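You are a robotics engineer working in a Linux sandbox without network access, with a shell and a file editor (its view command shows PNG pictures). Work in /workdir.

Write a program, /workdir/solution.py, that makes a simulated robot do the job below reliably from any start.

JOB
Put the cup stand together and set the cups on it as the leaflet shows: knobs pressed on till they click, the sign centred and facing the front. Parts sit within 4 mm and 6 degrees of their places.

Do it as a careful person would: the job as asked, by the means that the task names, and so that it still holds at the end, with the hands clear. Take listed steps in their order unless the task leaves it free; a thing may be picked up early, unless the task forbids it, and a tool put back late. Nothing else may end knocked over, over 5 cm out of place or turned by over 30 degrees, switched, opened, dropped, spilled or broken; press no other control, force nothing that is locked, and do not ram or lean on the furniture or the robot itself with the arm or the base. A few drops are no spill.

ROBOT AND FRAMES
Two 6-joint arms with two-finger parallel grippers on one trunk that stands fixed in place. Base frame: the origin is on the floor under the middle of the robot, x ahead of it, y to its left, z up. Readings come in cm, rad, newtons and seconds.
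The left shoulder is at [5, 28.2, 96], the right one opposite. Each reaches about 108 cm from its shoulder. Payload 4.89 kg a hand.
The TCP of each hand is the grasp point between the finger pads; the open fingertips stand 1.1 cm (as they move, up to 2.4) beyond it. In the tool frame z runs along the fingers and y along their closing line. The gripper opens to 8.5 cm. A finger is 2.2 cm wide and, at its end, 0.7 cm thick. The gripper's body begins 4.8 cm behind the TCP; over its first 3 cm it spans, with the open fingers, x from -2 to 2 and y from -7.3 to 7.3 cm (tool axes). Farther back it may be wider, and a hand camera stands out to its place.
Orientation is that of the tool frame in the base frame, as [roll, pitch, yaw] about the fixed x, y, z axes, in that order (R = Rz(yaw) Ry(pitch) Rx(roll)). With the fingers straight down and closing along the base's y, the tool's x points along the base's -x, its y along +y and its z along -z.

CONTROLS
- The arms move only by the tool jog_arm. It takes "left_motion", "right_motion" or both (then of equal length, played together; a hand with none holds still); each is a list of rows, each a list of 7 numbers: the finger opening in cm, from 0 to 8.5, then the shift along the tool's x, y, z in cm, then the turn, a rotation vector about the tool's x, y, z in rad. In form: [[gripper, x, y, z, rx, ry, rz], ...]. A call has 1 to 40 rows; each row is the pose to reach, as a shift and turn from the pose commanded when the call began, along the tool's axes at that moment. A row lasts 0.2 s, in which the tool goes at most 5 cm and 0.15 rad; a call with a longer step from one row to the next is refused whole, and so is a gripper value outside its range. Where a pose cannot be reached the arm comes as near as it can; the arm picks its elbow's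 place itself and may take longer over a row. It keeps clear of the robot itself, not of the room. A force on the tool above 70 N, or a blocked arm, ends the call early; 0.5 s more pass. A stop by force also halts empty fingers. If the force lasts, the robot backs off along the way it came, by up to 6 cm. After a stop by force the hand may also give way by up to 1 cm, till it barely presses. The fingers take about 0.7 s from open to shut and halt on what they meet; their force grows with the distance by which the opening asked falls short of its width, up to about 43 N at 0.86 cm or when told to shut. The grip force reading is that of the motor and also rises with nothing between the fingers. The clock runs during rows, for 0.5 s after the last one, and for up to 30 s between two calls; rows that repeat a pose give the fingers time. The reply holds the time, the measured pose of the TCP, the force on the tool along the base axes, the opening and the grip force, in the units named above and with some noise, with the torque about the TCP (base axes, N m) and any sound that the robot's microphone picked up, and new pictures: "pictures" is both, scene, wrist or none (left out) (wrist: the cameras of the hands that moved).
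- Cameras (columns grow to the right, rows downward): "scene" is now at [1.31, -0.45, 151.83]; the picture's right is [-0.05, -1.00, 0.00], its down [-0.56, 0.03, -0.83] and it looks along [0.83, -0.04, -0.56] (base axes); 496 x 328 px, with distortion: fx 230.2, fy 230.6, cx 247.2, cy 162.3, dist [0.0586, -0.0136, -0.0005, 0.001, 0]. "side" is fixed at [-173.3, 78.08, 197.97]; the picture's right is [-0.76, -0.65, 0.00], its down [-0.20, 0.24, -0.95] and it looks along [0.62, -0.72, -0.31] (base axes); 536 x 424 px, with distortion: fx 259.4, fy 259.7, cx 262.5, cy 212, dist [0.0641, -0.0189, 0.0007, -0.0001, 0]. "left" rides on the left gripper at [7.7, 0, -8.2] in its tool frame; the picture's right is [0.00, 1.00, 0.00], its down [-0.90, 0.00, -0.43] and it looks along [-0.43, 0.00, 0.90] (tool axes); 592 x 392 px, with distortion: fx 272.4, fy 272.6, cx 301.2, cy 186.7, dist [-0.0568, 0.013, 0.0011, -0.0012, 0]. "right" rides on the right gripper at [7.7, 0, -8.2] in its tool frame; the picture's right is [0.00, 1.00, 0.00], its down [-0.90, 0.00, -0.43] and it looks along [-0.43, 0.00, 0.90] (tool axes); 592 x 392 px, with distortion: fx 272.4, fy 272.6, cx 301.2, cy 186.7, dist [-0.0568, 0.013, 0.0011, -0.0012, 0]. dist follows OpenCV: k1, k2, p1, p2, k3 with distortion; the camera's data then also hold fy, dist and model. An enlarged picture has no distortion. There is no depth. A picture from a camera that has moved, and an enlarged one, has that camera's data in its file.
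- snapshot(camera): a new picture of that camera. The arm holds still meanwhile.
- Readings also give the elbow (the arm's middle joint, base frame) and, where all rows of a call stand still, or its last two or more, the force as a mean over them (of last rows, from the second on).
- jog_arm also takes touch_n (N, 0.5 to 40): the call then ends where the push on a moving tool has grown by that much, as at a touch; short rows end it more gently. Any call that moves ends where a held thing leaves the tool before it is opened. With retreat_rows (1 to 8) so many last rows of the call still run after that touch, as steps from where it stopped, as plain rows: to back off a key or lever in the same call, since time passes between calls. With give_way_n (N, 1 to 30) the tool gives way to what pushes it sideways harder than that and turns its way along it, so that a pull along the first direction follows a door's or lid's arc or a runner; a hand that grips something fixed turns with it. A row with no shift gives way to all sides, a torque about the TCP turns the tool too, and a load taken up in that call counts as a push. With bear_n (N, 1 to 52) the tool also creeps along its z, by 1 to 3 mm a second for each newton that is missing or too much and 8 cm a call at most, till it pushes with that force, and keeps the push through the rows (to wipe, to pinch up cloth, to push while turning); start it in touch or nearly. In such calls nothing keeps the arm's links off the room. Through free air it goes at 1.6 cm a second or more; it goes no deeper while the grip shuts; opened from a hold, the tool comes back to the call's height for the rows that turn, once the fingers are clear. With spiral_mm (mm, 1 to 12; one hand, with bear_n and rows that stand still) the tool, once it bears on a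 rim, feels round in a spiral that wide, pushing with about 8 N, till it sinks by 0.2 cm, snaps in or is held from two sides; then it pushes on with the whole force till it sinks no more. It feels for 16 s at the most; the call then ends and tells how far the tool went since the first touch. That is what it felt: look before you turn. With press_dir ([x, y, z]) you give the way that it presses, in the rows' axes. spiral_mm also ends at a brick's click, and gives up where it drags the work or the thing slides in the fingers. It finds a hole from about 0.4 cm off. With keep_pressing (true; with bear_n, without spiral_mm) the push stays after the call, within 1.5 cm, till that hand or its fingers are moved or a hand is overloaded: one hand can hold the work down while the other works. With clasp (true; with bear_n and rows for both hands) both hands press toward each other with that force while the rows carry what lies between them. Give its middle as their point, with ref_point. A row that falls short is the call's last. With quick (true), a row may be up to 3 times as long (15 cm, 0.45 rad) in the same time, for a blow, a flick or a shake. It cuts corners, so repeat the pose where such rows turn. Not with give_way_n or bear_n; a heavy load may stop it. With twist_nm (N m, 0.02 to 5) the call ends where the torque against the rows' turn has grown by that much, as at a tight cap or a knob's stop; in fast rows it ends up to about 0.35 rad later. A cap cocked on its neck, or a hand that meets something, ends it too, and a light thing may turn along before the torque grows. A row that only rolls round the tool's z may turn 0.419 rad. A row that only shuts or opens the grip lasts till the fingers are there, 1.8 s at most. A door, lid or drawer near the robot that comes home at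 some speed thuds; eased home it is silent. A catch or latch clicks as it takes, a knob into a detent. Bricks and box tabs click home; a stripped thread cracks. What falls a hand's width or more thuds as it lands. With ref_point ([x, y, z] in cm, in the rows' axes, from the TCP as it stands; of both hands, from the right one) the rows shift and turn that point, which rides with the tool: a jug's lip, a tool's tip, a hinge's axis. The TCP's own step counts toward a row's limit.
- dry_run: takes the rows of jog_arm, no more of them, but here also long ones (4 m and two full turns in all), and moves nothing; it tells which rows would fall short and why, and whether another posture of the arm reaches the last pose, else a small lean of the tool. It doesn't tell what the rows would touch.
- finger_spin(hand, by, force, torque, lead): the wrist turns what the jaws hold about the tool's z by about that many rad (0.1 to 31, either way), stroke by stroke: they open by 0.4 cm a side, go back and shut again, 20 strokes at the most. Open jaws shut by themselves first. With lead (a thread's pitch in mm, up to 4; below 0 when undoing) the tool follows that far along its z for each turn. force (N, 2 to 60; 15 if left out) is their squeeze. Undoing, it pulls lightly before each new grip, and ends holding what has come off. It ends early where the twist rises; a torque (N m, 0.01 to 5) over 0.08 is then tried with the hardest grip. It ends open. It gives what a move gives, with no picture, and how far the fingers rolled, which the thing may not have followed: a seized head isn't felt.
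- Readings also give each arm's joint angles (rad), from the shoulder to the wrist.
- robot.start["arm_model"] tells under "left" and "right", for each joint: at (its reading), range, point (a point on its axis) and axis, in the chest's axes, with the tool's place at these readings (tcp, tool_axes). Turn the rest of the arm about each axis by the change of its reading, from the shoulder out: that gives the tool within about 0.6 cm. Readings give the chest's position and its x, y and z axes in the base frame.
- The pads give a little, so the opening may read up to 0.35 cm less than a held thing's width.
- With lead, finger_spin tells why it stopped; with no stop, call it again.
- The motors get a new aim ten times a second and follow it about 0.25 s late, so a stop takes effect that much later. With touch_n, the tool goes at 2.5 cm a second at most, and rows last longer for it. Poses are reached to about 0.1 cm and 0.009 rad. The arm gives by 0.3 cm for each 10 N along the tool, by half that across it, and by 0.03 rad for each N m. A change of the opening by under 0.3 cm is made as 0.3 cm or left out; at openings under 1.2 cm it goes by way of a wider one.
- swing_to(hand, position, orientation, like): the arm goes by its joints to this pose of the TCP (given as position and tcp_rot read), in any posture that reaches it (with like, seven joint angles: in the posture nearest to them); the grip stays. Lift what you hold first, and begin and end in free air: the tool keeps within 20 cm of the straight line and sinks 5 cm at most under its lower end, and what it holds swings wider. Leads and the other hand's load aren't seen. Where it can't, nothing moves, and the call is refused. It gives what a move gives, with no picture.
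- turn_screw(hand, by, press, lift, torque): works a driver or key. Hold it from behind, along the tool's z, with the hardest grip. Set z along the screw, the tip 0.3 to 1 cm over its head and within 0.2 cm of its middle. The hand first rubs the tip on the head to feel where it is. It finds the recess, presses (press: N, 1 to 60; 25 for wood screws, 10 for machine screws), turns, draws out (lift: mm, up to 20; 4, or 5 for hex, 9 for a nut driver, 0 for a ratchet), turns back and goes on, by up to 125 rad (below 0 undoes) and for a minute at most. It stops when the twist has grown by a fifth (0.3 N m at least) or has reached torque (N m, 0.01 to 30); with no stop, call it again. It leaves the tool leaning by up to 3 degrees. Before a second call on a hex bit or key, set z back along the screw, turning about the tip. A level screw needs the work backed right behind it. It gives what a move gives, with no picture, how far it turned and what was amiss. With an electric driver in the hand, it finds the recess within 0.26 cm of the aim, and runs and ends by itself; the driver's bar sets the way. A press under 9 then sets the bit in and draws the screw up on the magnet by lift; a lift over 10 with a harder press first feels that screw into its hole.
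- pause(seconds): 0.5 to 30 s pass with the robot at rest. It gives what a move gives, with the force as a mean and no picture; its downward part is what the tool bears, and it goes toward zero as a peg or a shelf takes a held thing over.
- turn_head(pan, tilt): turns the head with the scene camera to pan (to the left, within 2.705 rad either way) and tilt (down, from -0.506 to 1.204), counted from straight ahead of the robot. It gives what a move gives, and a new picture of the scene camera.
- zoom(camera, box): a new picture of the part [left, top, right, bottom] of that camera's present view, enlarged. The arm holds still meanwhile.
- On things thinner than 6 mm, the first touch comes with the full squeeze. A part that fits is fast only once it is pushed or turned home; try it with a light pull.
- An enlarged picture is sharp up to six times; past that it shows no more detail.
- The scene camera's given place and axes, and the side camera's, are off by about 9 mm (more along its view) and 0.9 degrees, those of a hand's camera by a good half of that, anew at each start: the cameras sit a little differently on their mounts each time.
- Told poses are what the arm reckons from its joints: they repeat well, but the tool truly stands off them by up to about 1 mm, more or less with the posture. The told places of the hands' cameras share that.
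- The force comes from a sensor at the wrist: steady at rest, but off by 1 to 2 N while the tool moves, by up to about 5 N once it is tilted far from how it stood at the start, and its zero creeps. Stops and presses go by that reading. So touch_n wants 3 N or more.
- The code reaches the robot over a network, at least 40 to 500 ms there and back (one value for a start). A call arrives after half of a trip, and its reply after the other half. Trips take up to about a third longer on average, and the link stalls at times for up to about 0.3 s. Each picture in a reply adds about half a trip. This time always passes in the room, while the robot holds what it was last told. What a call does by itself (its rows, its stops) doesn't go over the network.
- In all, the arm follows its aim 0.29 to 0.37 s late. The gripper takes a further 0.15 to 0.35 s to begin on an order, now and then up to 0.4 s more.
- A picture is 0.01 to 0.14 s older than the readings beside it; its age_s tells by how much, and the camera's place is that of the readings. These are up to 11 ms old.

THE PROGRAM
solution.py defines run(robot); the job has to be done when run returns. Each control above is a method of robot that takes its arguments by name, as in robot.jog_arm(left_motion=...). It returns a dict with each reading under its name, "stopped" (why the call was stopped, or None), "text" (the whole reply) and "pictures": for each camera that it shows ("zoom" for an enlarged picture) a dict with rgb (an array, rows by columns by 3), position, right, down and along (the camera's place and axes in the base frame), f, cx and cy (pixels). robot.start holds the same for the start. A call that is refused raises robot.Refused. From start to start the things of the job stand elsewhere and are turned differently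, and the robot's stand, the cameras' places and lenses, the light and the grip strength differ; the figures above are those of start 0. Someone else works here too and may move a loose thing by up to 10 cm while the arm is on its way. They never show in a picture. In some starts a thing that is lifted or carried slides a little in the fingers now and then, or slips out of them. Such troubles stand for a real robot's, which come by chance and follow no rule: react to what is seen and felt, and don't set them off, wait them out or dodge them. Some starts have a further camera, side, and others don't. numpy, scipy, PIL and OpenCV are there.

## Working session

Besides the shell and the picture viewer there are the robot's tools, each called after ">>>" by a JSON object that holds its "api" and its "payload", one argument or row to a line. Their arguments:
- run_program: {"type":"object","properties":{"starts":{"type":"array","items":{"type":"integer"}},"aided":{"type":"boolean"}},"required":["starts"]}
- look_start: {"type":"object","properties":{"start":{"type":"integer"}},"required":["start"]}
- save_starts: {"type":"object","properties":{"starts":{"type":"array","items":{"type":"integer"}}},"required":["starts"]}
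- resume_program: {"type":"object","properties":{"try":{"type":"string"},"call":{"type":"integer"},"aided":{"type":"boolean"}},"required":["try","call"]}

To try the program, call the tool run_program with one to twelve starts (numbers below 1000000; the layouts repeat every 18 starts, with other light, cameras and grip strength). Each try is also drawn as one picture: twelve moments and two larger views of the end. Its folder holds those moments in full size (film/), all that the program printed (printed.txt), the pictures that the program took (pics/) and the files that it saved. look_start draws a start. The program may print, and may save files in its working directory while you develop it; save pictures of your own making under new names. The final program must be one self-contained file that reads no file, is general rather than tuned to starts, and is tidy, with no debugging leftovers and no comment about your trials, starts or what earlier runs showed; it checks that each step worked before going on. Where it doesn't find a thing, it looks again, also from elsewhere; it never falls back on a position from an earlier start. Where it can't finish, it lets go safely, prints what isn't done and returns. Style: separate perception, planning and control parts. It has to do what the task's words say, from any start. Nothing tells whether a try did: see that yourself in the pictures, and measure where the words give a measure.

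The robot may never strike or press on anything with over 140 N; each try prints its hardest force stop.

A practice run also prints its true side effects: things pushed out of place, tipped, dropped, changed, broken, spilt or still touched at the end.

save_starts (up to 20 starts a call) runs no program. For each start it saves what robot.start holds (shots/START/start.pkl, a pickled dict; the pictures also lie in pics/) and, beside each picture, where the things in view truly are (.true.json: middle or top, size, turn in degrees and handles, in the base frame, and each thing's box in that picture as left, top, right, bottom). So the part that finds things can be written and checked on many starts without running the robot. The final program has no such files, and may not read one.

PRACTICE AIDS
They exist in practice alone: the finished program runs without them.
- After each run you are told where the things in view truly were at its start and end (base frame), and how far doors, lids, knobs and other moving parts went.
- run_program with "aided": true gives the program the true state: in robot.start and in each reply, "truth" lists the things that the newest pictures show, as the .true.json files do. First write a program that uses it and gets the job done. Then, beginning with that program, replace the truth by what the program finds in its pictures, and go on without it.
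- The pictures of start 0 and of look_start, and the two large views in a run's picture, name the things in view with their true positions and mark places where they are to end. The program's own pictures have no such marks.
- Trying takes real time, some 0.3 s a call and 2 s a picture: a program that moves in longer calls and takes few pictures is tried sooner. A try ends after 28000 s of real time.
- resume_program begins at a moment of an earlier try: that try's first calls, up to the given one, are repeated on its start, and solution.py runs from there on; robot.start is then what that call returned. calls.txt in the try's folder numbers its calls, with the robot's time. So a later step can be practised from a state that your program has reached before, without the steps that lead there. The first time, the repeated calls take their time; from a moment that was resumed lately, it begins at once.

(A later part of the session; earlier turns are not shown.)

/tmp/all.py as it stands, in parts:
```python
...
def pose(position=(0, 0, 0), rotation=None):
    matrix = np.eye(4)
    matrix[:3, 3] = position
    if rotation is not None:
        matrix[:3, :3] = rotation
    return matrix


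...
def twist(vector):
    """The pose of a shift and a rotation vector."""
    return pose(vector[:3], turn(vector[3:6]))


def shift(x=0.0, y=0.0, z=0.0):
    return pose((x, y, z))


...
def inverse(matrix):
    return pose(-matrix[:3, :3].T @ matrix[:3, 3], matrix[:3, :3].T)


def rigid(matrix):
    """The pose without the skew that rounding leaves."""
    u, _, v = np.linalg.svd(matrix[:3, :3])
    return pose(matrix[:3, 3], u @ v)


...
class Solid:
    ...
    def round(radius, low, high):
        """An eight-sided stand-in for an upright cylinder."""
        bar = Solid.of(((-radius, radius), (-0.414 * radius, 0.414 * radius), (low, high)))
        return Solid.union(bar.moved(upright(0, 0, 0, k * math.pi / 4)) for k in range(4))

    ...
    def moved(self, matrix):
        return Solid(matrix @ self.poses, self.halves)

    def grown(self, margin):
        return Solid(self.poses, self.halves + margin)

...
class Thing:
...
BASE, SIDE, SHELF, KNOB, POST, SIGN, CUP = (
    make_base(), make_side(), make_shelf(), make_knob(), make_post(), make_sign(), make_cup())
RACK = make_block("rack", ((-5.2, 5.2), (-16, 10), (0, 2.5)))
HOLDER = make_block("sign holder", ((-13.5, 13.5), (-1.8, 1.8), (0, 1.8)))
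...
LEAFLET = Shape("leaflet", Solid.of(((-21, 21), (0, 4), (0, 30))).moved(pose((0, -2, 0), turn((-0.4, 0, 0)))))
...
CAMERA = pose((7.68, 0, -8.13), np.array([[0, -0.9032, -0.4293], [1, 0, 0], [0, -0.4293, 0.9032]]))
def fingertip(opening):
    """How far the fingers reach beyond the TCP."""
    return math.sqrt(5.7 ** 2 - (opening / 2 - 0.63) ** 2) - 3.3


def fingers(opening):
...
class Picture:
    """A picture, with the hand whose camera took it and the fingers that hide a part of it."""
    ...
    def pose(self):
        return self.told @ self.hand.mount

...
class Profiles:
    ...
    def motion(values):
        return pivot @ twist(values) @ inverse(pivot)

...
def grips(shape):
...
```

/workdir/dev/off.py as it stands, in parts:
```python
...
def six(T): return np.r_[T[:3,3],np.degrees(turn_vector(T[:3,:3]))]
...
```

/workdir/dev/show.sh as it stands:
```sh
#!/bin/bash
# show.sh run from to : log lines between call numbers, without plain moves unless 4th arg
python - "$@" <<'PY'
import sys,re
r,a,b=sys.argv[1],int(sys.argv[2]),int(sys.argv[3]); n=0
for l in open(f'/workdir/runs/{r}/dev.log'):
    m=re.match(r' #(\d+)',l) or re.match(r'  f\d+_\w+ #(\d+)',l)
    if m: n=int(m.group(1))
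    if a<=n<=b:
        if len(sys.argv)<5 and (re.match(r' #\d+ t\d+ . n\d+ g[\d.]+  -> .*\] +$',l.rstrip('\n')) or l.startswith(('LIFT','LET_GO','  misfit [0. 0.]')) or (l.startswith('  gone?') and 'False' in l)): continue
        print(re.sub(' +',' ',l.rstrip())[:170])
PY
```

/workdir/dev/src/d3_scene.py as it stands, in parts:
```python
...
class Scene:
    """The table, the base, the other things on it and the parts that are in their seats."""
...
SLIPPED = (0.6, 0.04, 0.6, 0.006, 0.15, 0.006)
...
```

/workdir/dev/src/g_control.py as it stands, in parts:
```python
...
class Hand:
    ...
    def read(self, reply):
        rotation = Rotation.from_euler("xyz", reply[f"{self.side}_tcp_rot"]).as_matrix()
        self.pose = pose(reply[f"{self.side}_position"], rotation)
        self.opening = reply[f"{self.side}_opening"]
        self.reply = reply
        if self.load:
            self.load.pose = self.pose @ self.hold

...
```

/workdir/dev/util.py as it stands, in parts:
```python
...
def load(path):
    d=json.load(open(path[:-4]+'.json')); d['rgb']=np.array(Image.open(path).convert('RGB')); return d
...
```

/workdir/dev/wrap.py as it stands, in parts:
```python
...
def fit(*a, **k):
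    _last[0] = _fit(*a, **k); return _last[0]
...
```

```bash
cd /workdir/dev/src; cat h_job.py
```

```text
# =============================================================================
# THE JOB
# =============================================================================

TRIES = 4
LOOK_HEIGHT = 4.5


class Job:
    def __init__(self, robot):
        self.hands = [Hand(robot, side) for side in ("left", "right")]
        self.scene = None

    def do(self):
        if not self.scene:
            self.survey()
            self.attempt(self.place_base)
        for _ in range(3):
            for seat in self.scene.seats:
                if not seat.part:
                    self.attempt(self.fill, seat)
            self.look_again()
            if all(seat.part for seat in self.scene.seats):
                break

    def attempt(self, step, *arguments):
        for tries_left in reversed(range(TRIES)):
            try:
                return step(*arguments)
            except Setback:
                if not tries_left:
                    raise
            self.free_hands()
            self.look_again()

    # ---- Getting about ----

    def go(self, hand, goal):
        route = hand.arm.route(hand.pose, goal, hand.body(), self.scene.obstacles(hand.load))
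        if route is None:
            raise Setback("there is no free way")
        if not hand.follow(route):
            raise Setback(hand.reply["stopped"])

    def rest(self, hand):
        if apart(hand.pose, rest_pose(hand.arm)) > 1:
            self.go(hand, rest_pose(hand.arm))

    def travel(self, hand, goal):
        for other in self.hands:
            if other is not hand:
                self.rest(other)
        self.go(hand, goal)

    def free_hands(self):
        """Puts back what a hand holds and lifts both hands clear."""
        for hand in self.hands:
            if hand.load and hand.holds():
                hand.rise(3.0)
                self.put_down(hand, hand.transfer.start, lift_out(hand.load) - HOVER)
            elif hand.transfer:
                self.let_go(hand)

    # ---- Looking ----

    def look_at(self, hand, point, yaw, distance, tilt, points=None):
        floor = max(thing.corners()[:, 2].max() for thing in self.scene.things) + 2
        self.travel(hand, view_pose(hand.arm, point, yaw, distance, tilt, floor))
        return hand.picture(points)

    def survey(self):
        pictures = []
        for hand in self.hands:
            hand.rise(SAFE_HEIGHT - 2 - hand.pose[2, 3], 4.0)
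            for place in survey_poses(hand.arm):
                hand.move(place, 4.0)
                pictures.append(hand.picture())
            hand.move(rest_pose(hand.arm), 4.0)
        scene = self.scene = Scene(table_height(pictures))
        for hand in self.hands:
            hand.table_tint = table_tint([picture for picture in pictures if picture.hand is hand], scene.height)
        survey = Survey(pictures, scene.height)
        scene.table = survey.table_outline()
        scene.base = find_base(survey, scene)
        for hand, height_spread in zip(self.hands, (2.0, 0.1)):
            views = [picture for picture in pictures if picture.hand is hand]
            for view in BASE_VIEWS:
                hand.move(view_pose(hand.arm, scene.base.pose[:3, 3], *view, scene.height + 24), 4.0)
                views.append(hand.picture(scene.base.corners()))
            hand.move(rest_pose(hand.arm), 4.0)
            if calibrate(scene.base, views, height_spread) < 0.75:
                raise Setback("the base was not found")
        scene.height, scene.centre, scene.things = scene.base.pose[2, 3], scene.base.pose[:2, 3].copy(), [scene.base]
        survey = Survey(pictures, scene.height)
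        scene.table = survey.table_outline()
        scene.leaflet = find_leaflet(survey, scene)
        find_parts(survey, scene)
        self.search(pictures)
        for sign in [thing for thing in scene.things if thing.shape is SIGN]:
            face_print(sign, self.look_at(self.hands[1], sign.corners().mean(0), 0, 34, 0.5, sign.corners()))

    def look_again(self):
        pictures = []
        for hand in self.hands:
            for place in survey_poses(hand.arm):
                self.travel(hand, place)
                pictures.append(hand.picture())
        refresh(self.scene, pictures)
        self.search(pictures)

    def search(self, pictures):
        """Looks from further places for as long as a part is missing."""
        scene = self.scene
        for hand in self.hands:
            if any(missing(scene, seat) for seat in scene.seats):
                pictures = pictures + [self.look_at(hand, *view)
                                       for view in search_views(hand.arm, np.append(scene.centre, scene.height))]
                find_parts(Survey(pictures, scene.height), scene)

    # ---- Handling a part ----

    def take(self, transfer):
        hand, thing, grip = transfer.hand, transfer.thing, transfer.grip
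        hand.grip = grip.opening
        self.travel(hand, hand.arm.drawn_in(shift(z=LOOK_HEIGHT) @ transfer.start @ grip.pose))
        if not track(self.scene, [thing], [hand.picture(thing.corners())], ON_TABLE, 0.8):
            raise Setback(f"the {thing.name} is not where it was")
        thing.pose = transfer.start = like_pose(thing.shape, thing.pose, transfer.start)
        hand.transfer = transfer
        hand.move(shift(z=3.0) @ thing.pose @ grip.pose, 1.0)
        if not hand.move(thing.pose @ grip.pose, 0.5, touch_n=TOUCH):
            raise Setback(f"the fingers met something beside the {thing.name}")
        hand.set_fingers(0)
        if not hand.holds():
            raise Setback(f"the fingers missed the {thing.name}")
        hand.load, hand.hold = thing, inverse(grip.pose)

    def lift(self, hand):
        if not hand.rise(lift_out(hand.load), 0.5) or not hand.holds():
            raise Setback(f"the {hand.load.name} did not come up")

    def check_hold(self, hand, pictures):
        if not hand.holds() or not track_load(self.scene, hand.load, pictures, hand.pose):
            raise Setback(f"the {hand.load.name} is not in the fingers as it was")
        hand.hold = inverse(hand.pose) @ hand.load.pose

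    def let_go(self, hand):
        opening, hand.load, hand.transfer = hand.transfer.grip.opening, None, None
        hand.set_fingers(opening)
        hand.move(hand.arm.drawn_in(shift(z=LOOK_HEIGHT) @ hand.pose, 0.5), 1.0)

    def put_down(self, hand, place, depth=0.0):
        thing = hand.load
        self.travel(hand, shift(z=depth + HOVER) @ place @ inverse(hand.hold))
        self.check_hold(hand, [hand.picture(thing.corners())])
        hand.move(shift(z=depth + HOVER) @ place @ inverse(hand.hold), 0.5)
        hand.move(shift(z=-0.3) @ place @ inverse(hand.hold), 0.2, touch_n=TOUCH)
        self.let_go(hand)
        thing.pose = place

    def set_aside(self, transfer):
        hand, thing = transfer.hand, transfer.thing
        self.take(transfer)
        self.lift(hand)
        self.put_down(hand, transfer.goal)
        if not track(self.scene, [thing], [hand.picture(thing.corners())], ON_TABLE, 0.8):
            raise Setback(f"the {thing.name} is not where it was put")

    # ---- The base ----

    def place_base(self):
        scene = self.scene
        site = plan_site(scene, self.hands)
        if misfit(scene.base, site) < (0.5, 0.03):
            return
        for knob in sorted(in_the_way(scene, site), key=lambda thing: thing.pose[0, 3]):
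            transfer = plan_parking(scene, self.hands, knob, swept(scene.base, site))
            if not transfer:
                raise Setback("there is no room to set a knob aside")
            self.set_aside(transfer)
        transfer = plan_slide(scene, self.hands, site)
        hand = transfer.hand
        self.take(transfer)
        hand.follow([place @ inverse(hand.hold) for place in slide(scene.base.pose, site, 0.6)[1:]])
        self.let_go(hand)
        scene.base.pose = site
        if not track(scene, [scene.base], [hand.picture()], ON_TABLE, 1.5):
            raise Setback("the base is not where it was slid")

    # ---- Filling a seat ----

    def fill(self, seat):
        scene = self.scene
        if not scene.loose(seat):
            raise Setback(f"no {seat.name} was found")
        transfer = plan_seat(scene, self.hands, seat)
        if not transfer:
            stopover = plan_stopover(scene, self.hands, scene.loose(seat), scene.place_of(seat), seat.depth)
            if not stopover:
                raise Setback(f"the {seat.name} cannot be brought to its seat")
            self.set_aside(stopover)
            return self.fill(seat)
        hand, thing = transfer.hand, transfer.thing
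        self.take(transfer)
        self.lift(hand)
        self.travel(hand, shift(z=seat.depth + HOVER) @ transfer.goal @ inverse(hand.hold))
        self.insert(hand, seat, self.line_up(hand, seat))
        self.let_go(hand)
        thing.pose = like_pose(seat.shape, scene.place_of(seat), thing.pose)
        self.check_seat(hand, seat, thing)

    def line_up(self, hand, seat):
        """Brings the held part to just above its seat.  Gives the tool's pose at which it would be home."""
        scene, thing = self.scene, hand.load
        for _ in range(3):
            place = like_pose(seat.shape, scene.place_of(seat), thing.pose)
            around = np.vstack([thing.corners(), Solid.of(((-4, 4), (-4, 4), (-2, 0))).moved(place).corners()])
            pictures = [hand.picture(around)]
            self.check_hold(hand, pictures)
            if not track(scene, scene.stand(), pictures, SETTLED, 0.4, place):
                raise Setback("the stand is not where it was")
            home = like_pose(seat.shape, scene.place_of(seat), thing.pose) @ inverse(hand.hold)
            off, angle = misfit(thing, shift(z=seat.depth + HOVER) @ scene.place_of(seat))
            hand.move(shift(z=seat.depth + HOVER) @ home, 0.3)
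            if off < 0.3 and angle < 0.04:
                break
        return home

    def insert(self, hand, seat, home):
        def proud():
            return hand.pose[2, 3] - home[2, 3]

        hand.move(shift(z=seat.depth + 0.4) @ home, 0.4)
        hand.move(shift(z=-0.3) @ home, 0.15, touch_n=TOUCH)
        if proud() > max(seat.depth - 0.25, 0.4):
            hand.press(10, spiral_mm=3)
        if seat.shape is KNOB:
            for force in (20, 35, 52):
                hand.press(force, 1.4)
                if hand.reply.get("heard"):
                    break
        elif proud() > 0.15:
            hand.press(12, 1.0)
        if proud() > max(seat.depth / 2, 0.3):
            raise Setback(f"the {seat.name} does not go in")

    def check_seat(self, hand, seat, thing):
        scene = self.scene
        points = np.vstack([thing.corners(), Solid.of(((-7, 7), (-7, 7), (0, 0))).moved(thing.pose).corners()])
        views = CHECK_VIEWS[:2 if seat.shape in (POST, SIGN) else 1]
        pictures = [self.look_at(hand, points.mean(0), *view, points) for view in views]
        if not track(scene, scene.stand(), pictures, ON_TABLE, 1.0):
            raise Setback("the stand is not where it was")
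        place = thing.pose = like_pose(seat.shape, scene.place_of(seat), thing.pose)
        if not track(scene, [thing], pictures, IN_SEAT, 0.5):
            raise Setback(f"the {seat.name} is not in its seat")
        off, angle = misfit(thing, place)
        if off > 0.35 or angle > 0.07:
            raise Setback(f"the {seat.name} sits badly")
        if seat.shape not in (POST, SIGN):
            thing.pose = place
        seat.part = thing


def run(robot):
    job = Job(robot)
    try:
        job.do()
        for hand in job.hands:
            job.rest(hand)
    except Setback as setback:
        print("Not done:", setback)
```

```bash
cd /workdir; ls runs/015_start0 | head -30 | tr '\n' ' '; ls runs/015_start110 | grep -v "^f[0-9]\|^state" ; cat dev/sheet.py; cat dev/off.py; dev/show.sh 015_start0 120 200 | grep -v "gone?" | tail -50
```

```text
calls.txt dev.log f001_base.jpg f002_base.jpg f003_side.jpg f004_side.jpg f005_base.jpg f006_base.jpg f007_side.jpg f008_side.jpg f009_side.jpg f010_base.jpg f011_base.jpg f012_side.jpg f013_shelf.jpg f014_shelf.jpg f015_base.jpg f016_base.jpg f017_shelf.jpg f018_shelf.jpg f019_shelf.jpg f020_base.jpg f021_base.jpg f022_shelf.jpg f023_shelf.jpg f024_base.jpg f025_rack.jpg f026_signholder.jpg f027_shelf.jpg f028_knob.jpg calls.txt
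dev.log
film
film.png
pics
printed.txt
scene.pkl
solution.py
import sys,glob
from PIL import Image, ImageDraw
def sheet(files,cols=3,out='/tmp/v.png',w=660):
    ims=[Image.open(f).convert('RGB') for f in files]
    ims=[i.resize((w,int(i.height*w/i.width)),Image.LANCZOS) for i in ims]
    h=max(i.height for i in ims)
    W=Image.new('RGB',(w*cols,h*((len(ims)+cols-1)//cols)))
    for k,i in enumerate(ims):
        ImageDraw.Draw(i).text((3,3),files[k].split('/')[-1],fill=(255,255,0))
        W.paste(i,((k%cols)*w,(k//cols)*h))
    W.save(out)
if __name__=='__main__':
    cols=int(sys.argv[1]); w=int(sys.argv[2]); sheet(sys.argv[4:],cols,sys.argv[3],w)
"""offline helpers"""
import sys, glob, pickle, time, types
from PIL import Image
SRC=''.join(open(f).read() for f in sorted(glob.glob('/workdir/dev/src/*.py')))
exec(compile(SRC,'/tmp/all.py','exec')); open('/tmp/all.py','w').write(SRC)
np.set_printoptions(precision=2,suppress=True,linewidth=200)
def load_log(path):
    D=pickle.load(open(path,'rb')); hands={s:types.SimpleNamespace(side=s,mount=np.eye(4)) for s in('left','right')}
    pics=[]
    for d in D['log']:
        p=Picture(d['data'],hands[d['side']],fingers(d['opening']).grown(.3).moved(d['pose'])); p.tag=d['tag']; p.tool=d['pose']; pics.append(p)
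    return D['truth'],hands,pics
def true_things(truth,z=73):
    out=[]
    for t in truth:
        for key,sh in (('stand base',BASE),('stepped',SIDE),('post',POST),('shelf',SHELF),('sipping cup',CUP),('cup sign',SIGN),('black knob',KNOB)):
            if key in t['name']:
                out.append(Thing(sh,upright(*t['centre'][:2],t['foot_top_z'][0],math.radians(t['yaw'])),t['name'].split()[0] if sh is CUP else ''))
    return out
def overlay(p,things,others=(),k=1.5):
    im=(255*np.clip(p.rgb*(110/p.rgb.mean())/255,0,1)**.8).astype(np.uint8); im=cv2.resize(im,None,fx=k,fy=k,interpolation=cv2.INTER_CUBIC)
    if things:
        r=visible_edges(things,others,p,p.pose[:3,3])
        for u in p.pixels(r[:,MID]) if len(r) else []: cv2.circle(im,tuple(np.round(((u+.5)*k-.5)*16).astype(int)),20,(0,255,0),-1,cv2.LINE_AA,4)
    return im
def sheet(ims,cols,path='/tmp/s.png',w=None):
    w=w or ims[0].shape[1]; h=int(ims[0].shape[0]*w/ims[0].shape[1])
    ims=[cv2.resize(i,(w,h),interpolation=cv2.INTER_AREA) for i in ims]
    while len(ims)%cols: ims.append(ims[0]*0)
    Image.fromarray(np.vstack([np.hstack(ims[i:i+cols]) for i in range(0,len(ims),cols)])).save(path)
def six(T): return np.r_[T[:3,3],np.degrees(turn_vector(T[:3,:3]))]
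def load_scenes():
    out={}; names={s.name:s for s in (BASE,SIDE,SHELF,KNOB,POST,SIGN,CUP,RACK,HOLDER)}
    for k,(table,leaf,things) in pickle.load(open('/workdir/dev/scenes.pkl','rb')).items():
        sc=Scene(73.); sc.table=table; sc.leaflet=Thing(LEAFLET,leaf); sc.things=[Thing(names[n],P.copy(),c) for n,P,c in things]; sc.base=sc.things[0]; sc.centre=sc.base.pose[:2,3].copy()
        for t in sc.things:
            if t.shape is SIGN and t.pose[0,1]<0: t.pose=t.pose@upright(0,0,0,math.pi)
        out[k]=sc
    return out
ARMS=[types.SimpleNamespace(side=s,arm=Arm(s)) for s in('left','right')]
 f040_shelf #120 sup 0.98 n 105 d [ 0.03 -0.09 0. 0. 0. 0.03] OK
 #122 t267 l n7 g7.3 {'touch_n': 5.0} -> [73.63 26.11 75.47] op 7.33 F [0.4, 0.2, 1.3]
LINE_UP shelf [ 0. 4.5 11.2]
 f041_shelf #126 sup 0.48 n 100 d [-0.13 0. -0.09 0.3 2.5 0.71] BAD
SETBACK the shelf is not in the fingers as it was
FREE_HANDS
PUT_DOWN [75.95 25.91 73. ]
 f042_shelf #129 sup 0.29 n 89 d [-0.11 0.02 -0.06 -0.08 0.67 -0.08] BAD
SETBACK the shelf is not in the fingers as it was
```

```bash
cd /workdir; python dev/sheet.py 3 640 /tmp/v.png runs/015_start0/f040* runs/015_start0/f041* runs/015_start0/f042*; dev/show.sh 015_start0 118 200 all | tail -20; ls runs/015_start0/pics | tail -8; ls runs/015_start0/film
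```

```text
 #118 t260 r n9 g3.3 -> [ 50.14 -42.04 113.93] op 3.33 F [0.4, -0.4, -0.4]
 #119 t264 l n12 g7.3 -> [73.72 26.04 79.95] op 7.33 F [0.2, 0.3, 1.8]
 f040_shelf #120 sup 0.98 n 105 d [ 0.03 -0.09 0. 0. 0. 0.03] OK
 #121 t265 l n2 g7.3 -> [73.62 26.08 78.51] op 7.33 F [0.7, -0.1, 1.3]
 #122 t267 l n7 g7.3 {'touch_n': 5.0} -> [73.63 26.11 75.47] op 7.33 F [0.4, 0.2, 1.3]
 #123 t269 l n1 g0.0 -> [73.62 26.11 75.46] op 5.6 F [0.5, 0.3, 1.5]
LIFT
 #124 t271 l n6 g0.0 -> [73.69 26.1 78.4 ] op 5.6 F [0.4, 0.3, 0.1]
 #125 t277 l n25 g0.0 -> [86.39 -0.04 90.07] op 5.6 F [-0.3, -0.7, -0.4]
LINE_UP shelf [ 0. 4.5 11.2]
 f041_shelf #126 sup 0.48 n 100 d [-0.13 0. -0.09 0.3 2.5 0.71] BAD
SETBACK the shelf is not in the fingers as it was
FREE_HANDS
 #127 t279 l n3 g0.0 -> [86.42 -0.03 93.06] op 5.6 F [-0.2, -0.9, -1.2]
PUT_DOWN [75.95 25.91 73. ]
 #128 t285 l n24 g0.0 -> [73.69 26.08 78.51] op 5.6 F [0.2, 0.0, 0.8]
 f042_shelf #129 sup 0.29 n 89 d [-0.11 0.02 -0.06 -0.08 0.67 -0.08] BAD
SETBACK the shelf is not in the fingers as it was
144_right.json
144_right.png
148_zoom.json
148_zoom.png
155_left.json
155_left.png
158_left.json
158_left.png
00_0s.png
01_18s.png
02_33s.png
03_55s.png
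04_89s.png
05_109s.png
06_124s.png
07_156s.png
08_183s.png
09_217s.png
10_244s.png
11_285s.png
```

View /tmp/v.png

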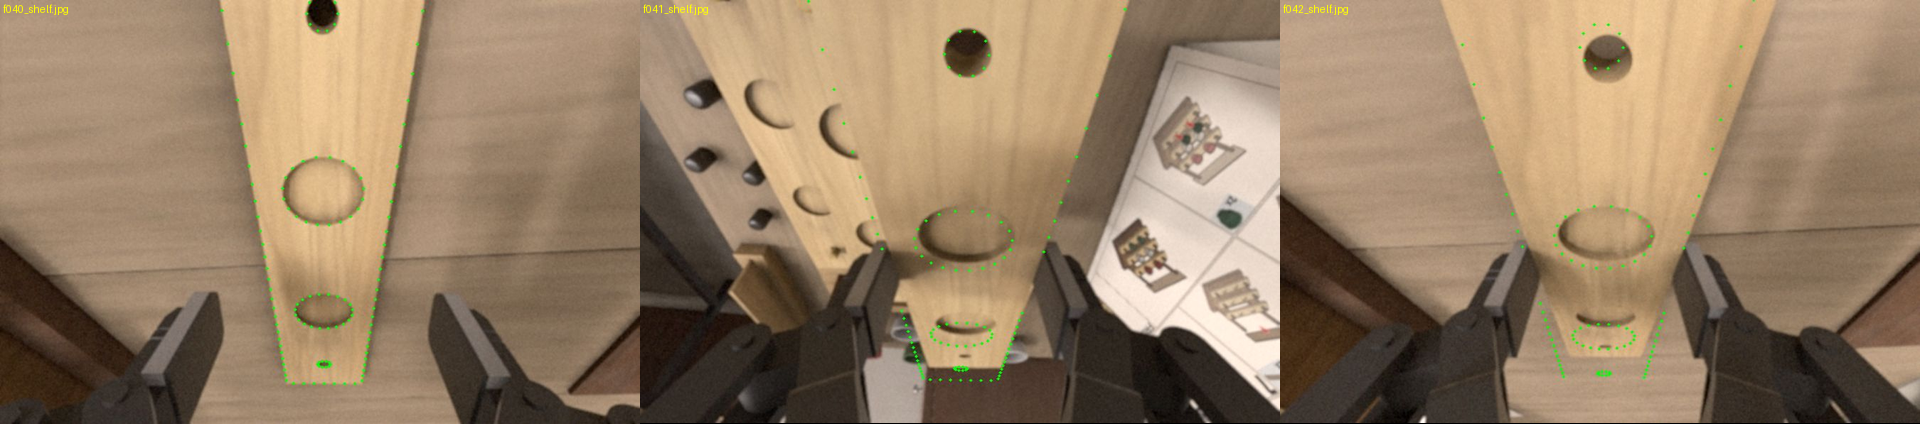

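```bash
cd /workdir; dev/show.sh 015_start111 0 135 | grep -v "gone?" | cut -c1-140 | head -70; cat runs/015_start111/printed.txt | head -20
```

```text
SURVEY
SEARCH
 face 0.28633618354797363
 things 23 missing [] empty 20
PLACE_BASE
SET_ASIDE knob left cost 0.1 grip [0. 0. 2.64] tilt 0.00
TAKE knob left cost 0.1 grip [0. 0. 2.64] tilt 0.00
 f001_knob #35 sup 0.91 n 24 d [-0.09 0.06 0. 0. 0. 0.12] OK
 #37 t104 l n7 g3.5 {'touch_n': 5.0} -> [64. 10.18 75.8 ] op 3.52 F [-0.7, -1.0, 0.6]
PUT_DOWN [62.4 24. 73.17]
 f002_knob #41 sup 1.00 n 8 d [ 0.04 0.02 0.3 -0.04 -2.11 -0. ] OK
 #43 t116 l n8 g0.0 {'touch_n': 5.0} -> [62.48 24.05 75.89] op 1.77 F [-0.3, -0.7, -0.1]
 f003_knob #46 sup 0.84 n 24 d [-0.09 0.18 0. 0. 0. 3.49] OK
SET_ASIDE knob left cost 2.0 grip [0. 0. 2.64] tilt 0.00
TAKE knob left cost 2.0 grip [0. 0. 2.64] tilt 0.00
 f004_knob #48 sup 0.97 n 24 d [-0.06 0.07 0. 0. 0. -1.94] OK
 #50 t128 l n7 g3.5 {'touch_n': 5.0} -> [71.01 -8.35 75.8 ] op 3.47 F [-0.5, 0.1, 0.8]
PUT_DOWN [ 67.2 -12.8 73.17]
 f005_knob #54 sup 1.00 n 8 d [ 0.02 0.02 0.26 -0.04 -1.75 -0. ] OK
 #56 t142 l n8 g0.0 {'touch_n': 5.0} -> [ 67.2 -12.85 75.85] op 1.77 F [-0.1, -0.6, 1.0]
 f006_knob #59 sup 0.86 n 24 d [-0.08 0.11 0. 0. 0. -0.37] OK
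SET_ASIDE knob left cost 1.7 grip [-0.44 0. 2.86] tilt 0.30
TAKE knob left cost 1.7 grip [-0.44 0. 2.86] tilt 0.30
 f007_knob #61 sup 0.68 n 24 d [-0.15 0.07 0. 0. 0. -1.2 ] OK
 #63 t156 l n7 g3.5 {'touch_n': 5.0} -> [70.74 7.16 76. ] op 3.52 F [1.3, -1.3, -0.2]
PUT_DOWN [98. 22. 73.17]
 f008_knob #67 sup 0.94 n 6 d [-0.02 0.01 0.29 -0.02 -0.73 0. ] OK
 #69 t168 l n9 g0.0 {'touch_n': 5.0} -> [97.5 21.95 76.09] op 1.77 F [1.3, -1.6, 0.3]
 f009_knob #72 sup 0.72 n 24 d [-0.11 0.04 0. 0. 0. 1.12] OK
SET_ASIDE knob left cost 0.1 grip [0. 0. 2.64] tilt 0.00
TAKE knob left cost 0.1 grip [0. 0. 2.64] tilt 0.00
 f010_knob #74 sup 0.89 n 24 d [-0.12 0.07 0. 0. 0. 0.32] OK
 #76 t181 l n6 g3.5 {'touch_n': 5.0} -> [71.17 13.83 75.84] op 3.52 F [0.6, -0.5, 0.0]
PUT_DOWN [66. 38.8 73.17]
 f011_knob #80 sup 1.00 n 8 d [ 0.04 0.02 0.35 -0.04 -3.5 -0. ] OK
 #82 t192 l n8 g0.0 {'touch_n': 5.0} -> [66.09 38.76 75.94] op 1.73 F [-0.5, 0.6, 1.6]
 f012_knob #85 sup 0.98 n 24 d [-0.09 -0.05 0. 0. 0. -0.36] OK
SET_ASIDE knob left cost 0.7 grip [-0.22 0. 2.78] tilt 0.15
TAKE knob left cost 0.7 grip [-0.22 0. 2.78] tilt 0.15
 f013_knob #87 sup 0.78 n 24 d [-0.13 0.05 0. 0. 0. -1.9 ] OK
 #89 t204 l n7 g3.5 {'touch_n': 5.0} -> [72.65 1.87 75.95] op 3.52 F [0.5, -1.0, 0.5]
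PUT_DOWN [94. 28.8 73.17]
 f014_knob #93 sup 0.78 n 9 d [-0.05 0.02 0.39 -0.05 -2.42 0. ] OK
 #95 t217 l n8 g0.0 {'touch_n': 5.0} -> [93.72 28.72 76.04] op 1.77 F [0.6, -0.8, -1.0]
 f015_knob #98 sup 0.76 n 24 d [-0.15 0.05 0. 0. 0. -0.46] OK
TAKE base left cost 0.4 grip [-12.16 0. 3.85] tilt 0.00
 f016_base #100 sup 0.56 n 92 d [-0.16 0.16 0. 0. 0. 0.27] OK
 #102 t228 l n7 g3.5 {'touch_n': 5.0} -> [89.96 16.1 76.97] op 3.56 F [0.0, -0.5, 0.3]
 f017_base #107 sup 0.55 n 94 d [-0.3 0.23 0. 0. 0. 1.73] OK
FILL side [-10. -1.5 1.2]
TAKE side right cost 2.9 grip [-0. 3.82 9.07] tilt 0.30
 f018_side #110 sup 0.93 n 82 d [ 0.04 0.05 0. 0. 0. -0.24] OK
 #112 t254 r n6 g3.3 {'touch_n': 5.0} -> [ 90.22 -17.14 83.76] op 3.31 F [0.1, 0.0, 0.0]
LINE_UP side [-10. -1.5 1.2]
 f019_side #116 sup 0.82 n 51 d [ 0.04 -0.01 0.02 0.05 -0.05 -0.06] OK
 f020_base #116 sup 0.48 n 90 d [-0.03 0.14 0. 0. 0. 0.33] BAD
SETBACK the stand is not where it was
FREE_HANDS
PUT_DOWN [ 86.33 -16.94 74.67]
 f021_side #119 sup 0.86 n 51 d [ 0.02 0.04 0.01 -0.02 -0. 0.16] OK
 #121 t273 r n14 g0.0 {'touch_n': 5.0} -> [ 90.25 -17.14 83.75] op 1.61 F [-0.4, 0.0, 1.1] stopped in row 14 (right hand): TOUCH
LOOK_AGAIN
 f022_base #133 sup 0.63 n 919 d [-0.02 0.12 0. 0. 0. -0.02] OK
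 f023_rack #133 sup 0.79 n 1339 d [-0.03 0. 0. 0. 0. 0.15] OK
 f024_signholder #133 sup 0.63 n 342 d [ 0. -0.06 0. 0. 0. 0.15] OK
 f025_shelf #133 sup 0.82 n 379 d [-0.02 0.03 0. 0. 0. 0.25] OK
 f026_shelf #133 sup 0.73 n 332 d [-0.02 -0.05 0. 0. 0. -0.08] OK
 f027_shelf #133 sup 0.74 n 377 d [-0. 0.04 0. 0. 0. -0.08] OK
 f028_knob #133 sup 0.92 n 72 d [ 0.15 -0.05 0. 0. 0. 0.79] OK
 f029_knob #133 sup 1.00 n 48 d [ 0.07 -0.13 0. 0. 0. -1.14] OK
Not done: the stand is not where it was
calls 196 real 581 setbacks ['#116 the stand is not where it was', '#141 the stand is not where it was', '#171 the side does not go in', '#196 the stand is not where it was']
```

```bash
cd /workdir; ls runs/015_start111/pics | head -30 | tr '\n' ' '; python dev/sheet.py 3 640 /tmp/v.png runs/015_start111/f016* runs/015_start111/f017* runs/015_start111/f022*; python - <<'E'
import pickle,numpy as np,glob
np.set_printoptions(precision=3,suppress=True)
for r in ('015_start111','015_start110','015_start112','015_start0'):
    t,l,th,m=pickle.load(open(f'/workdir/runs/{r}/scene.pkl','rb'))
    import cv2
    print(r, th[0][1][:3,3], [np.r_[x[:3,3],np.degrees(cv2.Rodrigues(x[:3,:3])[0][:,0])] for x in m])
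E
```

```text
000_left.json 000_left.png 000_right.json 000_right.png 000_scene.json 000_scene.png 000_side.json 000_side.png 003_left.json 003_left.png 006_left.json 006_left.png 011_right.json 011_right.png 013_right.json 013_right.png 018_zoom.json 018_zoom.png 020_zoom.json 020_zoom.png 023_zoom.json 023_zoom.png 026_zoom.json 026_zoom.png 030_zoom.json 030_zoom.png 032_zoom.json 032_zoom.png 035_zoom.json 035_zoom.png 015_start111 [74.853  4.    73.173] [array([ 0.078,  0.474,  0.75 , -0.285, -0.203, -0.077]), array([-0.367, -0.173, -0.93 , -0.349, -0.492,  0.387])]
015_start110 [ 78.459 -13.504  73.011] [array([-0.029, -0.384,  1.118,  0.173,  0.106, -0.312]), array([ 0.094, -0.257,  0.244, -0.12 ,  0.133, -0.114])]
015_start112 [74.322 -2.576 72.993] [array([-0.027,  0.404, -0.777,  0.16 ,  0.929, -0.396]), array([-0.096,  0.236, -0.208, -0.083, -0.072, -0.451])]
015_start0 [82.175 -2.899 73.005] [array([ 0.082,  0.214,  0.486,  0.204, -0.213, -0.557]), array([-0.383,  0.323, -0.396, -0.017,  0.083,  0.268])]
```

View /tmp/v.png

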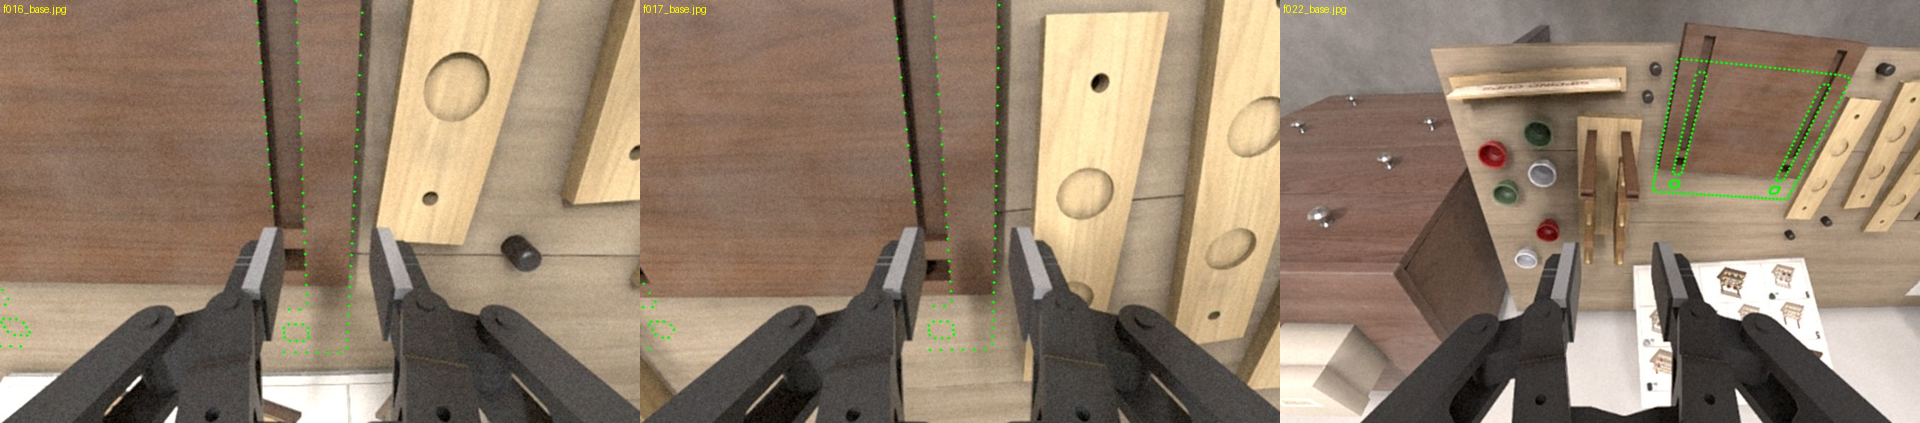

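```bash
cd /workdir; dev/show.sh 015_start112 0 400 | grep -v "gone?\|^ f0.._.* OK\|^ f1.._.* OK\|^TAKE\|^LINE_UP\|^INSERT\|^CHECK" | cut -c1-150 | head -90
```

```text
SURVEY
SEARCH
 face 0.3923709988594055
 things 23 missing [] empty 20
PLACE_BASE
SET_ASIDE knob right cost 0.1 grip [0. 0. 2.64] tilt 0.00
 #36 t93 r n6 g3.5 {'touch_n': 5.0} -> [63.18 5.11 75.67] op 3.48 F [-0.1, -0.2, 0.7]
PUT_DOWN [62.4 14. 72.99]
 #42 t102 r n9 g0.0 {'touch_n': 5.0} -> [62.44 14.02 75.59] op 1.73 F [0.2, 0.0, 1.0] stopped in row 9 (right hand): TOUCH
SET_ASIDE knob left cost 0.1 grip [0. 0. 2.64] tilt 0.00
 #50 t116 l n6 g3.5 {'touch_n': 5.0} -> [63.72 -4.83 75.64] op 3.48 F [0.5, -0.3, 0.1]
PUT_DOWN [62.4 24.4 72.99]
 #56 t126 l n8 g0.0 {'touch_n': 5.0} -> [62.42 24.42 75.68] op 1.8 F [-0.5, 0.1, 3.8]
SET_ASIDE knob left cost 0.1 grip [0. 0. 2.64] tilt 0.00
 #63 t137 l n7 g3.5 {'touch_n': 5.0} -> [67.48 -0.8 75.66] op 3.48 F [0.3, -0.1, 0.1]
PUT_DOWN [67.6 25.6 72.99]
 #69 t148 l n9 g0.0 {'touch_n': 5.0} -> [67.67 25.62 75.61] op 1.73 F [0.4, 0.1, -0.1] stopped in row 9 (left hand): TOUCH
SET_ASIDE knob left cost 0.1 grip [0. 0. 2.64] tilt 0.00
 #76 t157 l n7 g3.5 {'touch_n': 5.0} -> [70.14 8.05 75.58] op 3.52 F [0.6, -0.3, -0.1]
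PUT_DOWN [63.6 29.6 72.99]
 #82 t167 l n9 g0.0 {'touch_n': 5.0} -> [63.6 29.61 75.57] op 1.76 F [0.8, -0.6, 0.0] stopped in row 9 (left hand): TOUCH
SET_ASIDE knob left cost 1.8 grip [-0.44 0. 2.86] tilt 0.30
 #89 t176 l n6 g3.5 {'touch_n': 5.0} -> [70.84 -2.5 75.84] op 3.55 F [0.6, 0.2, 0.1]
PUT_DOWN [96. 17.2 72.99]
 #95 t188 l n8 g0.0 {'touch_n': 5.0} -> [95.61 17.25 75.85] op 1.76 F [0.8, 0.0, 0.6] stopped in row 8 (left hand): TOUCH
SET_ASIDE knob right cost 11.8 grip [1.02 0. 2.75] tilt 0.75
 #103 t206 r n6 g3.5 {'touch_n': 5.0} -> [ 72.44 -10.28 75.77] op 3.52 F [-0.1, -0.4, 6.1]
PUT_DOWN [105.2 -9.6 72.99]
 #110 t225 r n8 g0.0 {'touch_n': 5.0} -> [104.5 -10.27 75.76] op 1.8 F [-1.9, -2.5, -0.6] stopped in row 8 (right hand): TOUCH
 #119 t246 l n7 g3.5 {'touch_n': 5.0} -> [85.74 9.22 76.8 ] op 3.52 F [0.4, 0.3, 0.7]
FILL side [-10. -1.5 1.2]
 #129 t268 r n7 g3.3 {'touch_n': 5.0} -> [ 91.07 -22.4 83.49] op 3.24 F [-0.2, -0.2, -1.4]
 #136 t279 r n11 g0.0 {'touch_n': 5.0} -> [76.31 7.55 83.82] op 1.6 F [1.0, -0.5, -1.2] stopped in row 8 (right hand): TOUCH
 #137 t281 r n5 g0.0 {'bear_n': 12} -> [76.2 7.54 83.27] op 1.6 F [-3.6, -3.4, 8.7]
FILL side [10. -1.5 1.2]
 #145 t294 r n7 g3.3 {'touch_n': 5.0} -> [ 91.23 -27.96 83.58] op 3.31 F [0.0, -0.1, 1.0]
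 #152 t309 r n11 g0.0 {'touch_n': 5.0} -> [ 77.45 -12.47 83.28] op 1.6 F [-0.4, -0.3, 1.0] stopped in row 11 (right hand): TOUCH
FILL shelf [ 0. -7.5 4.2]
 #161 t324 l n7 g7.3 {'touch_n': 5.0} -> [73.23 39.98 75.2 ] op 7.32 F [0.2, -0.1, 0.6]
 #168 t342 l n20 g0.0 {'touch_n': 5.0} -> [66.71 -0.97 79.39] op 5.59 F [0.8, -0.1, 0.1] stopped in row 20 (left hand): TOUCH
FILL shelf [ 0. -1.5 7.7]
 #176 t356 l n6 g7.3 {'touch_n': 5.0} -> [76.36 18.17 75.23] op 7.32 F [0.3, -0.4, -0.1]
 #183 t373 l n19 g0.0 {'touch_n': 5.0} -> [72.75 -0.68 82.92] op 5.59 F [2.2, 0.4, 3.0]
FILL shelf [ 0. 4.5 11.2]
 #191 t386 l n6 g7.3 {'touch_n': 5.0} -> [85.49 29.91 75.22] op 7.32 F [-0.1, 0.0, 0.0]
 #198 t402 l n20 g0.0 {'touch_n': 5.0} -> [78.81 -0.39 86.41] op 5.59 F [0.5, 0.3, 0.1] stopped in row 20 (left hand): TOUCH
FILL knob [-10. 4.5 12.4]
 #206 t418 l n6 g3.5 {'touch_n': 5.0} -> [63.5 29.64 75.62] op 3.52 F [0.3, 0.3, 0.1]
 #213 t431 l n12 g0.0 {'touch_n': 5.0} -> [78.22 7.52 88.18] op 1.76 F [0.4, 0.8, 1.4] stopped in row 12 (left hand): TOUCH
 #214 t433 l n7 g0.0 {'bear_n': 20} -> [78.25 7.48 87.88] op 1.76 F [-1.4, 1.6, 17.0] {'heard': 'snap'}
FILL knob [10. 4.5 12.4]
 #223 t451 r n6 g3.5 {'touch_n': 5.0} -> [62.38 24.48 75.67] op 3.6 F [0.6, -0.2, 0.4]
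 #230 t464 r n12 g0.0 {'touch_n': 5.0} -> [ 79.52 -12.33 88.22] op 1.76 F [-0.2, 0.1, 2.2] stopped in row 12 (right hand): TOUCH
 #231 t466 r n7 g0.0 {'bear_n': 20} -> [ 79.58 -12.34 88.01] op 1.76 F [-1.2, -1.0, 18.9] {'heard': 'snap'}
FILL knob [-10. -1.5 8.9]
 #240 t483 l n7 g3.5 {'touch_n': 5.0} -> [67.68 25.57 75.67] op 3.52 F [0.2, 0.1, -0.2]
 #247 t495 l n11 g0.0 {'touch_n': 5.0} -> [72.31 7.29 84.7 ] op 1.76 F [2.5, -0.8, 3.5]
 #248 t498 l n7 g0.0 {'bear_n': 20} -> [72.35 7.21 84.54] op 1.76 F [-1.3, 0.8, 19.4] {'heard': 'snap'}
FILL knob [10. -1.5 8.9]
 #257 t516 r n7 g3.5 {'touch_n': 5.0} -> [62.42 14.04 75.6 ] op 3.55 F [0.0, -0.4, 0.8]
 #264 t531 r n12 g0.0 {'touch_n': 5.0} -> [ 73.43 -12.64 84.66] op 1.73 F [0.5, -0.4, 1.5] stopped in row 12 (right hand): TOUCH
 #265 t533 r n7 g0.0 {'bear_n': 20} -> [ 73.45 -12.62 84.47] op 1.73 F [-1.3, -1.2, 18.8] {'heard': 'snap'}
FILL knob [-10. -7.5 5.4]
 #274 t550 l n7 g3.5 {'touch_n': 5.0} -> [95.71 17.37 75.82] op 3.52 F [0.4, -0.3, 0.3]
 #281 t563 l n12 g0.0 {'touch_n': 5.0} -> [65.86 7.13 81.39] op 1.76 F [0.4, 0.0, 1.4] stopped in row 12 (left hand): TOUCH
 #282 t565 l n7 g0.0 {'bear_n': 20} -> [65.91 7.08 81.09] op 1.76 F [-0.7, 1.7, 17.4] {'heard': 'snap'}
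FILL knob [10. -7.5 5.4]
SETBACK the knob cannot be brought to its seat
FREE_HANDS
LOOK_AGAIN
SEARCH
 things 23 missing [] empty 10
FILL knob [10. -7.5 5.4]
 #300 t604 r n7 g3.5 {'touch_n': 5.0} -> [104.38 -10.3 75.69] op 3.52 F [-1.5, -1.6, -0.6]
 #309 t628 r n12 g0.0 {'touch_n': 5.0} -> [ 66.66 -12.35 81.25] op 1.8 F [1.8, 0.3, -3.0] stopped in row 12 (right hand): TOUCH
 #310 t630 r n7 g0.0 {'bear_n': 20} -> [ 66.72 -12.33 80.84] op 1.76 F [-1.3, -2.9, 20.3] {'heard': 'snap'}
FILL post [-10. 9.7 0.4]
 #319 t647 r n7 g3.3 {'touch_n': 5.0} -> [ 74.02 -27.97 91.55] op 3.24 F [-0.1, -0.2, -1.6]
SETBACK there is no free way
FREE_HANDS
PUT_DOWN [ 74.17 -27.98 73.49]
 #326 t659 r n20 g0.0 {'touch_n': 5.0} -> [ 74.03 -28. 91.53] op 1.6 F [0.1, -0.4, -0.8] stopped in row 20 (right hand): TOUCH
LOOK_AGAIN
SEARCH
 things 23 missing [] empty 9
FILL post [-10. 9.7 0.4]
 #342 t685 r n6 g3.3 {'touch_n': 5.0} -> [ 74. -28.01 91.59] op 3.29 F [-0.3, -0.4, -1.6]
SETBACK there is no free way
FREE_HANDS
PUT_DOWN [ 74.13 -27.98 73.49]
```

View /workdir/runs/015_start112/film.png

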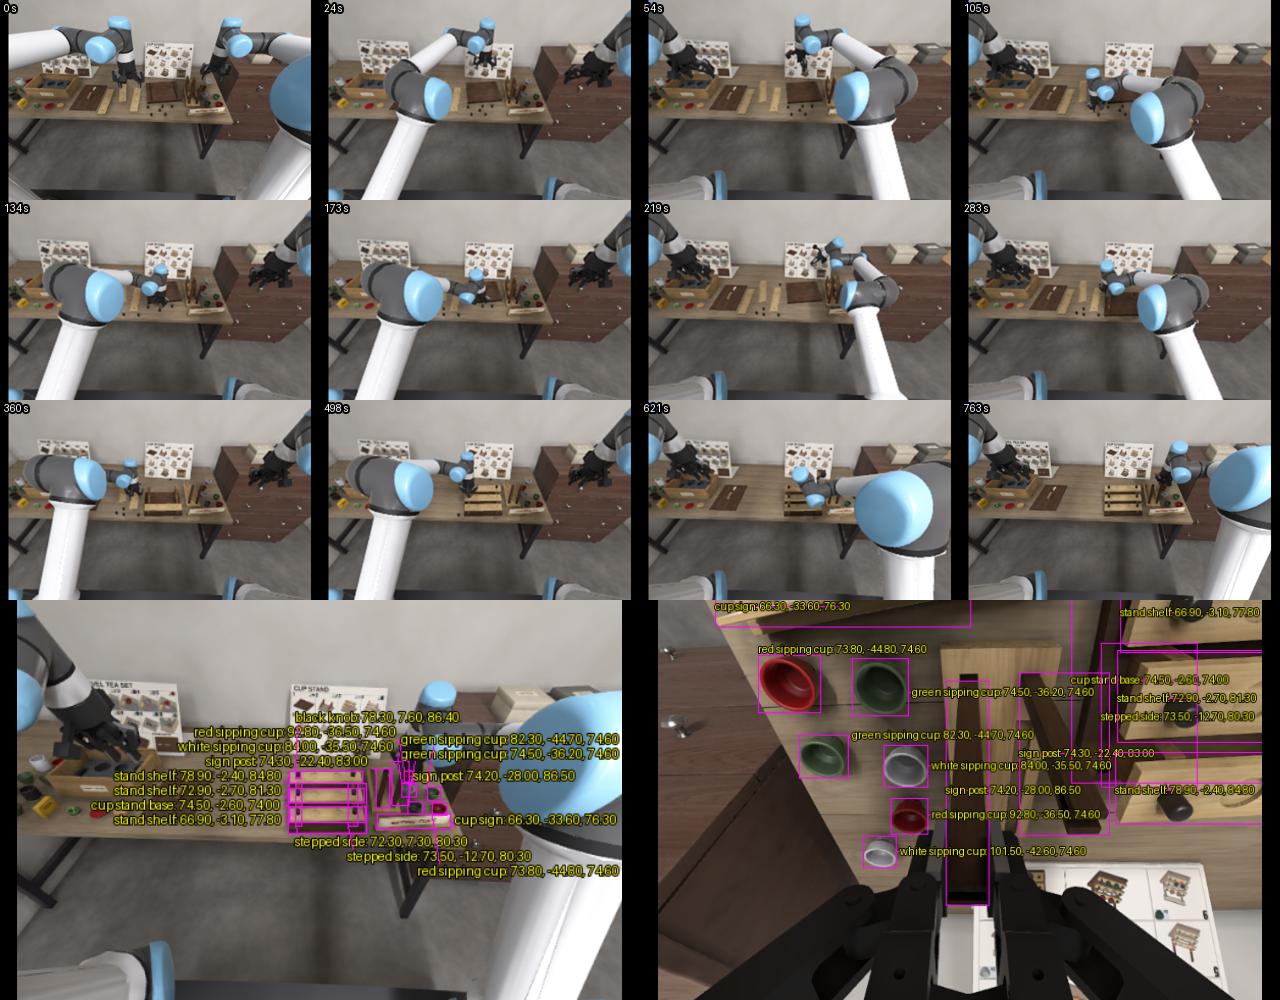

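```bash
cd /workdir; cat runs/015_start0/pics/155_left.json | head -c 700; echo; cat >> dev/off.py <<'E'
import json
NAMES={s.name:s for s in (BASE,SIDE,SHELF,KNOB,POST,SIGN,CUP,RACK,HOLDER)}
def load_pic(path,mount,opening,side='left',tint=None):
    d=json.load(open(path[:-4]+'.json')); d['rgb']=np.asarray(Image.open(path).convert('RGB'))
    h=types.SimpleNamespace(side=side,mount=mount,table_tint=tint)
    p=Picture(d,h,None); p.tool=p.told@inverse(CAMERA); p.screen=fingers(opening).grown(.3).moved(p.tool); return p
def load_state(path):
    D=pickle.load(open(path,'rb')); sc=Scene(D['height']); sc.table=D['table']; sc.centre=D['centre']; sc.leaflet=Thing(LEAFLET,D['leaflet'])
    sc.things=[Thing(NAMES[n],rigid(P),c) for n,P,c in D['things']]; sc.base=sc.things[D['base']]
    for s,k in zip(sc.seats,D['parts']): s.part=None if k is None else sc.things[k]
    return sc,D['hands']
E
cat > /tmp/t.py <<'E'
exec(open('/workdir/dev/off.py').read())
t,l,th,m=pickle.load(open('/workdir/runs/015_start0/scene.pkl','rb'))
g=[g for g in grips(SHELF) if abs(g.pose[0,3]+2)<.2 and g.pose[2,2]<-.999 and g.pose[0,0]<0][0]
print(g.pose)
for n in ('155','158'):
    p=load_pic(f'/workdir/runs/015_start0/pics/{n}_left.png',m[0],5.6)
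    pivot=p.tool@shift(z=fingertip(5.6)-.45)
    for ry in (0,.1,.2,.3,-.1):
        T=Thing(SHELF,pivot@twist([0,0,0,0,ry,0])@inverse(pivot)@p.tool@inverse(g.pose)); t0=time.time()
        f=fit([T],[p],SLIPPED,.6,[],pivot)
        print(n,ry,round(f.support,2),six(inverse(pivot)@f.motion@T.pose@g.pose@inverse(p.tool)@pivot),round(time.time()-t0,3))
E
python /tmp/t.py
```

```text
{"position": [85.14, 9.64, 95.56], "right": [0.9909, 0.1345, -0.0002], "down": [0.0995, -0.7321, 0.6739], "along": [0.0905, -0.6678, -0.7388], "f": 272.4, "cx": 301.2, "cy": 186.7, "fy": 272.6, "dist": [-0.0568, 0.013, 0.0011, -0.0012, 0], "model": "radial", "age_s": 0.049}
[[-1.    0.    0.   -2.  ]
 [ 0.    1.    0.    0.  ]
 [ 0.    0.   -1.    2.22]
 [ 0.    0.    0.    1.  ]]
155 0 0.22 [-0.22  0.01  0.08 -0.01 -1.16 -0.07] 0.025
155 0.1 0.31 [-0.16  0.02  0.23  0.   10.86 -0.05] 0.025
155 0.2 0.27 [-0.14  0.02  0.18  0.01 11.16  0.04] 0.022
155 0.3 0.42 [ 0.09 -0.01  0.16  0.14 19.45  0.55] 0.026
155 -0.1 0.22 [-0.05 -0.   -0.04  0.01 -6.65  0.15] 0.021
158 0 0.31 [-0.3   0.01 -0.25 -0.02  5.15  0.04] 0.024
158 0.1 0.32 [-0.23 -0.   -0.13 -0.04  8.07 -0.09] 0.023
158 0.2 0.32 [-0.15  0.02  0.14 -0.   15.75 -0.1 ] 0.026
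158 0.3 0.3 [-0.14  0.01 -0.04  0.   16.99  0.01] 0.024
158 -0.1 0.16 [-0.24  0.01  0.58 -0.01 -7.75  0.12] 0.021
```

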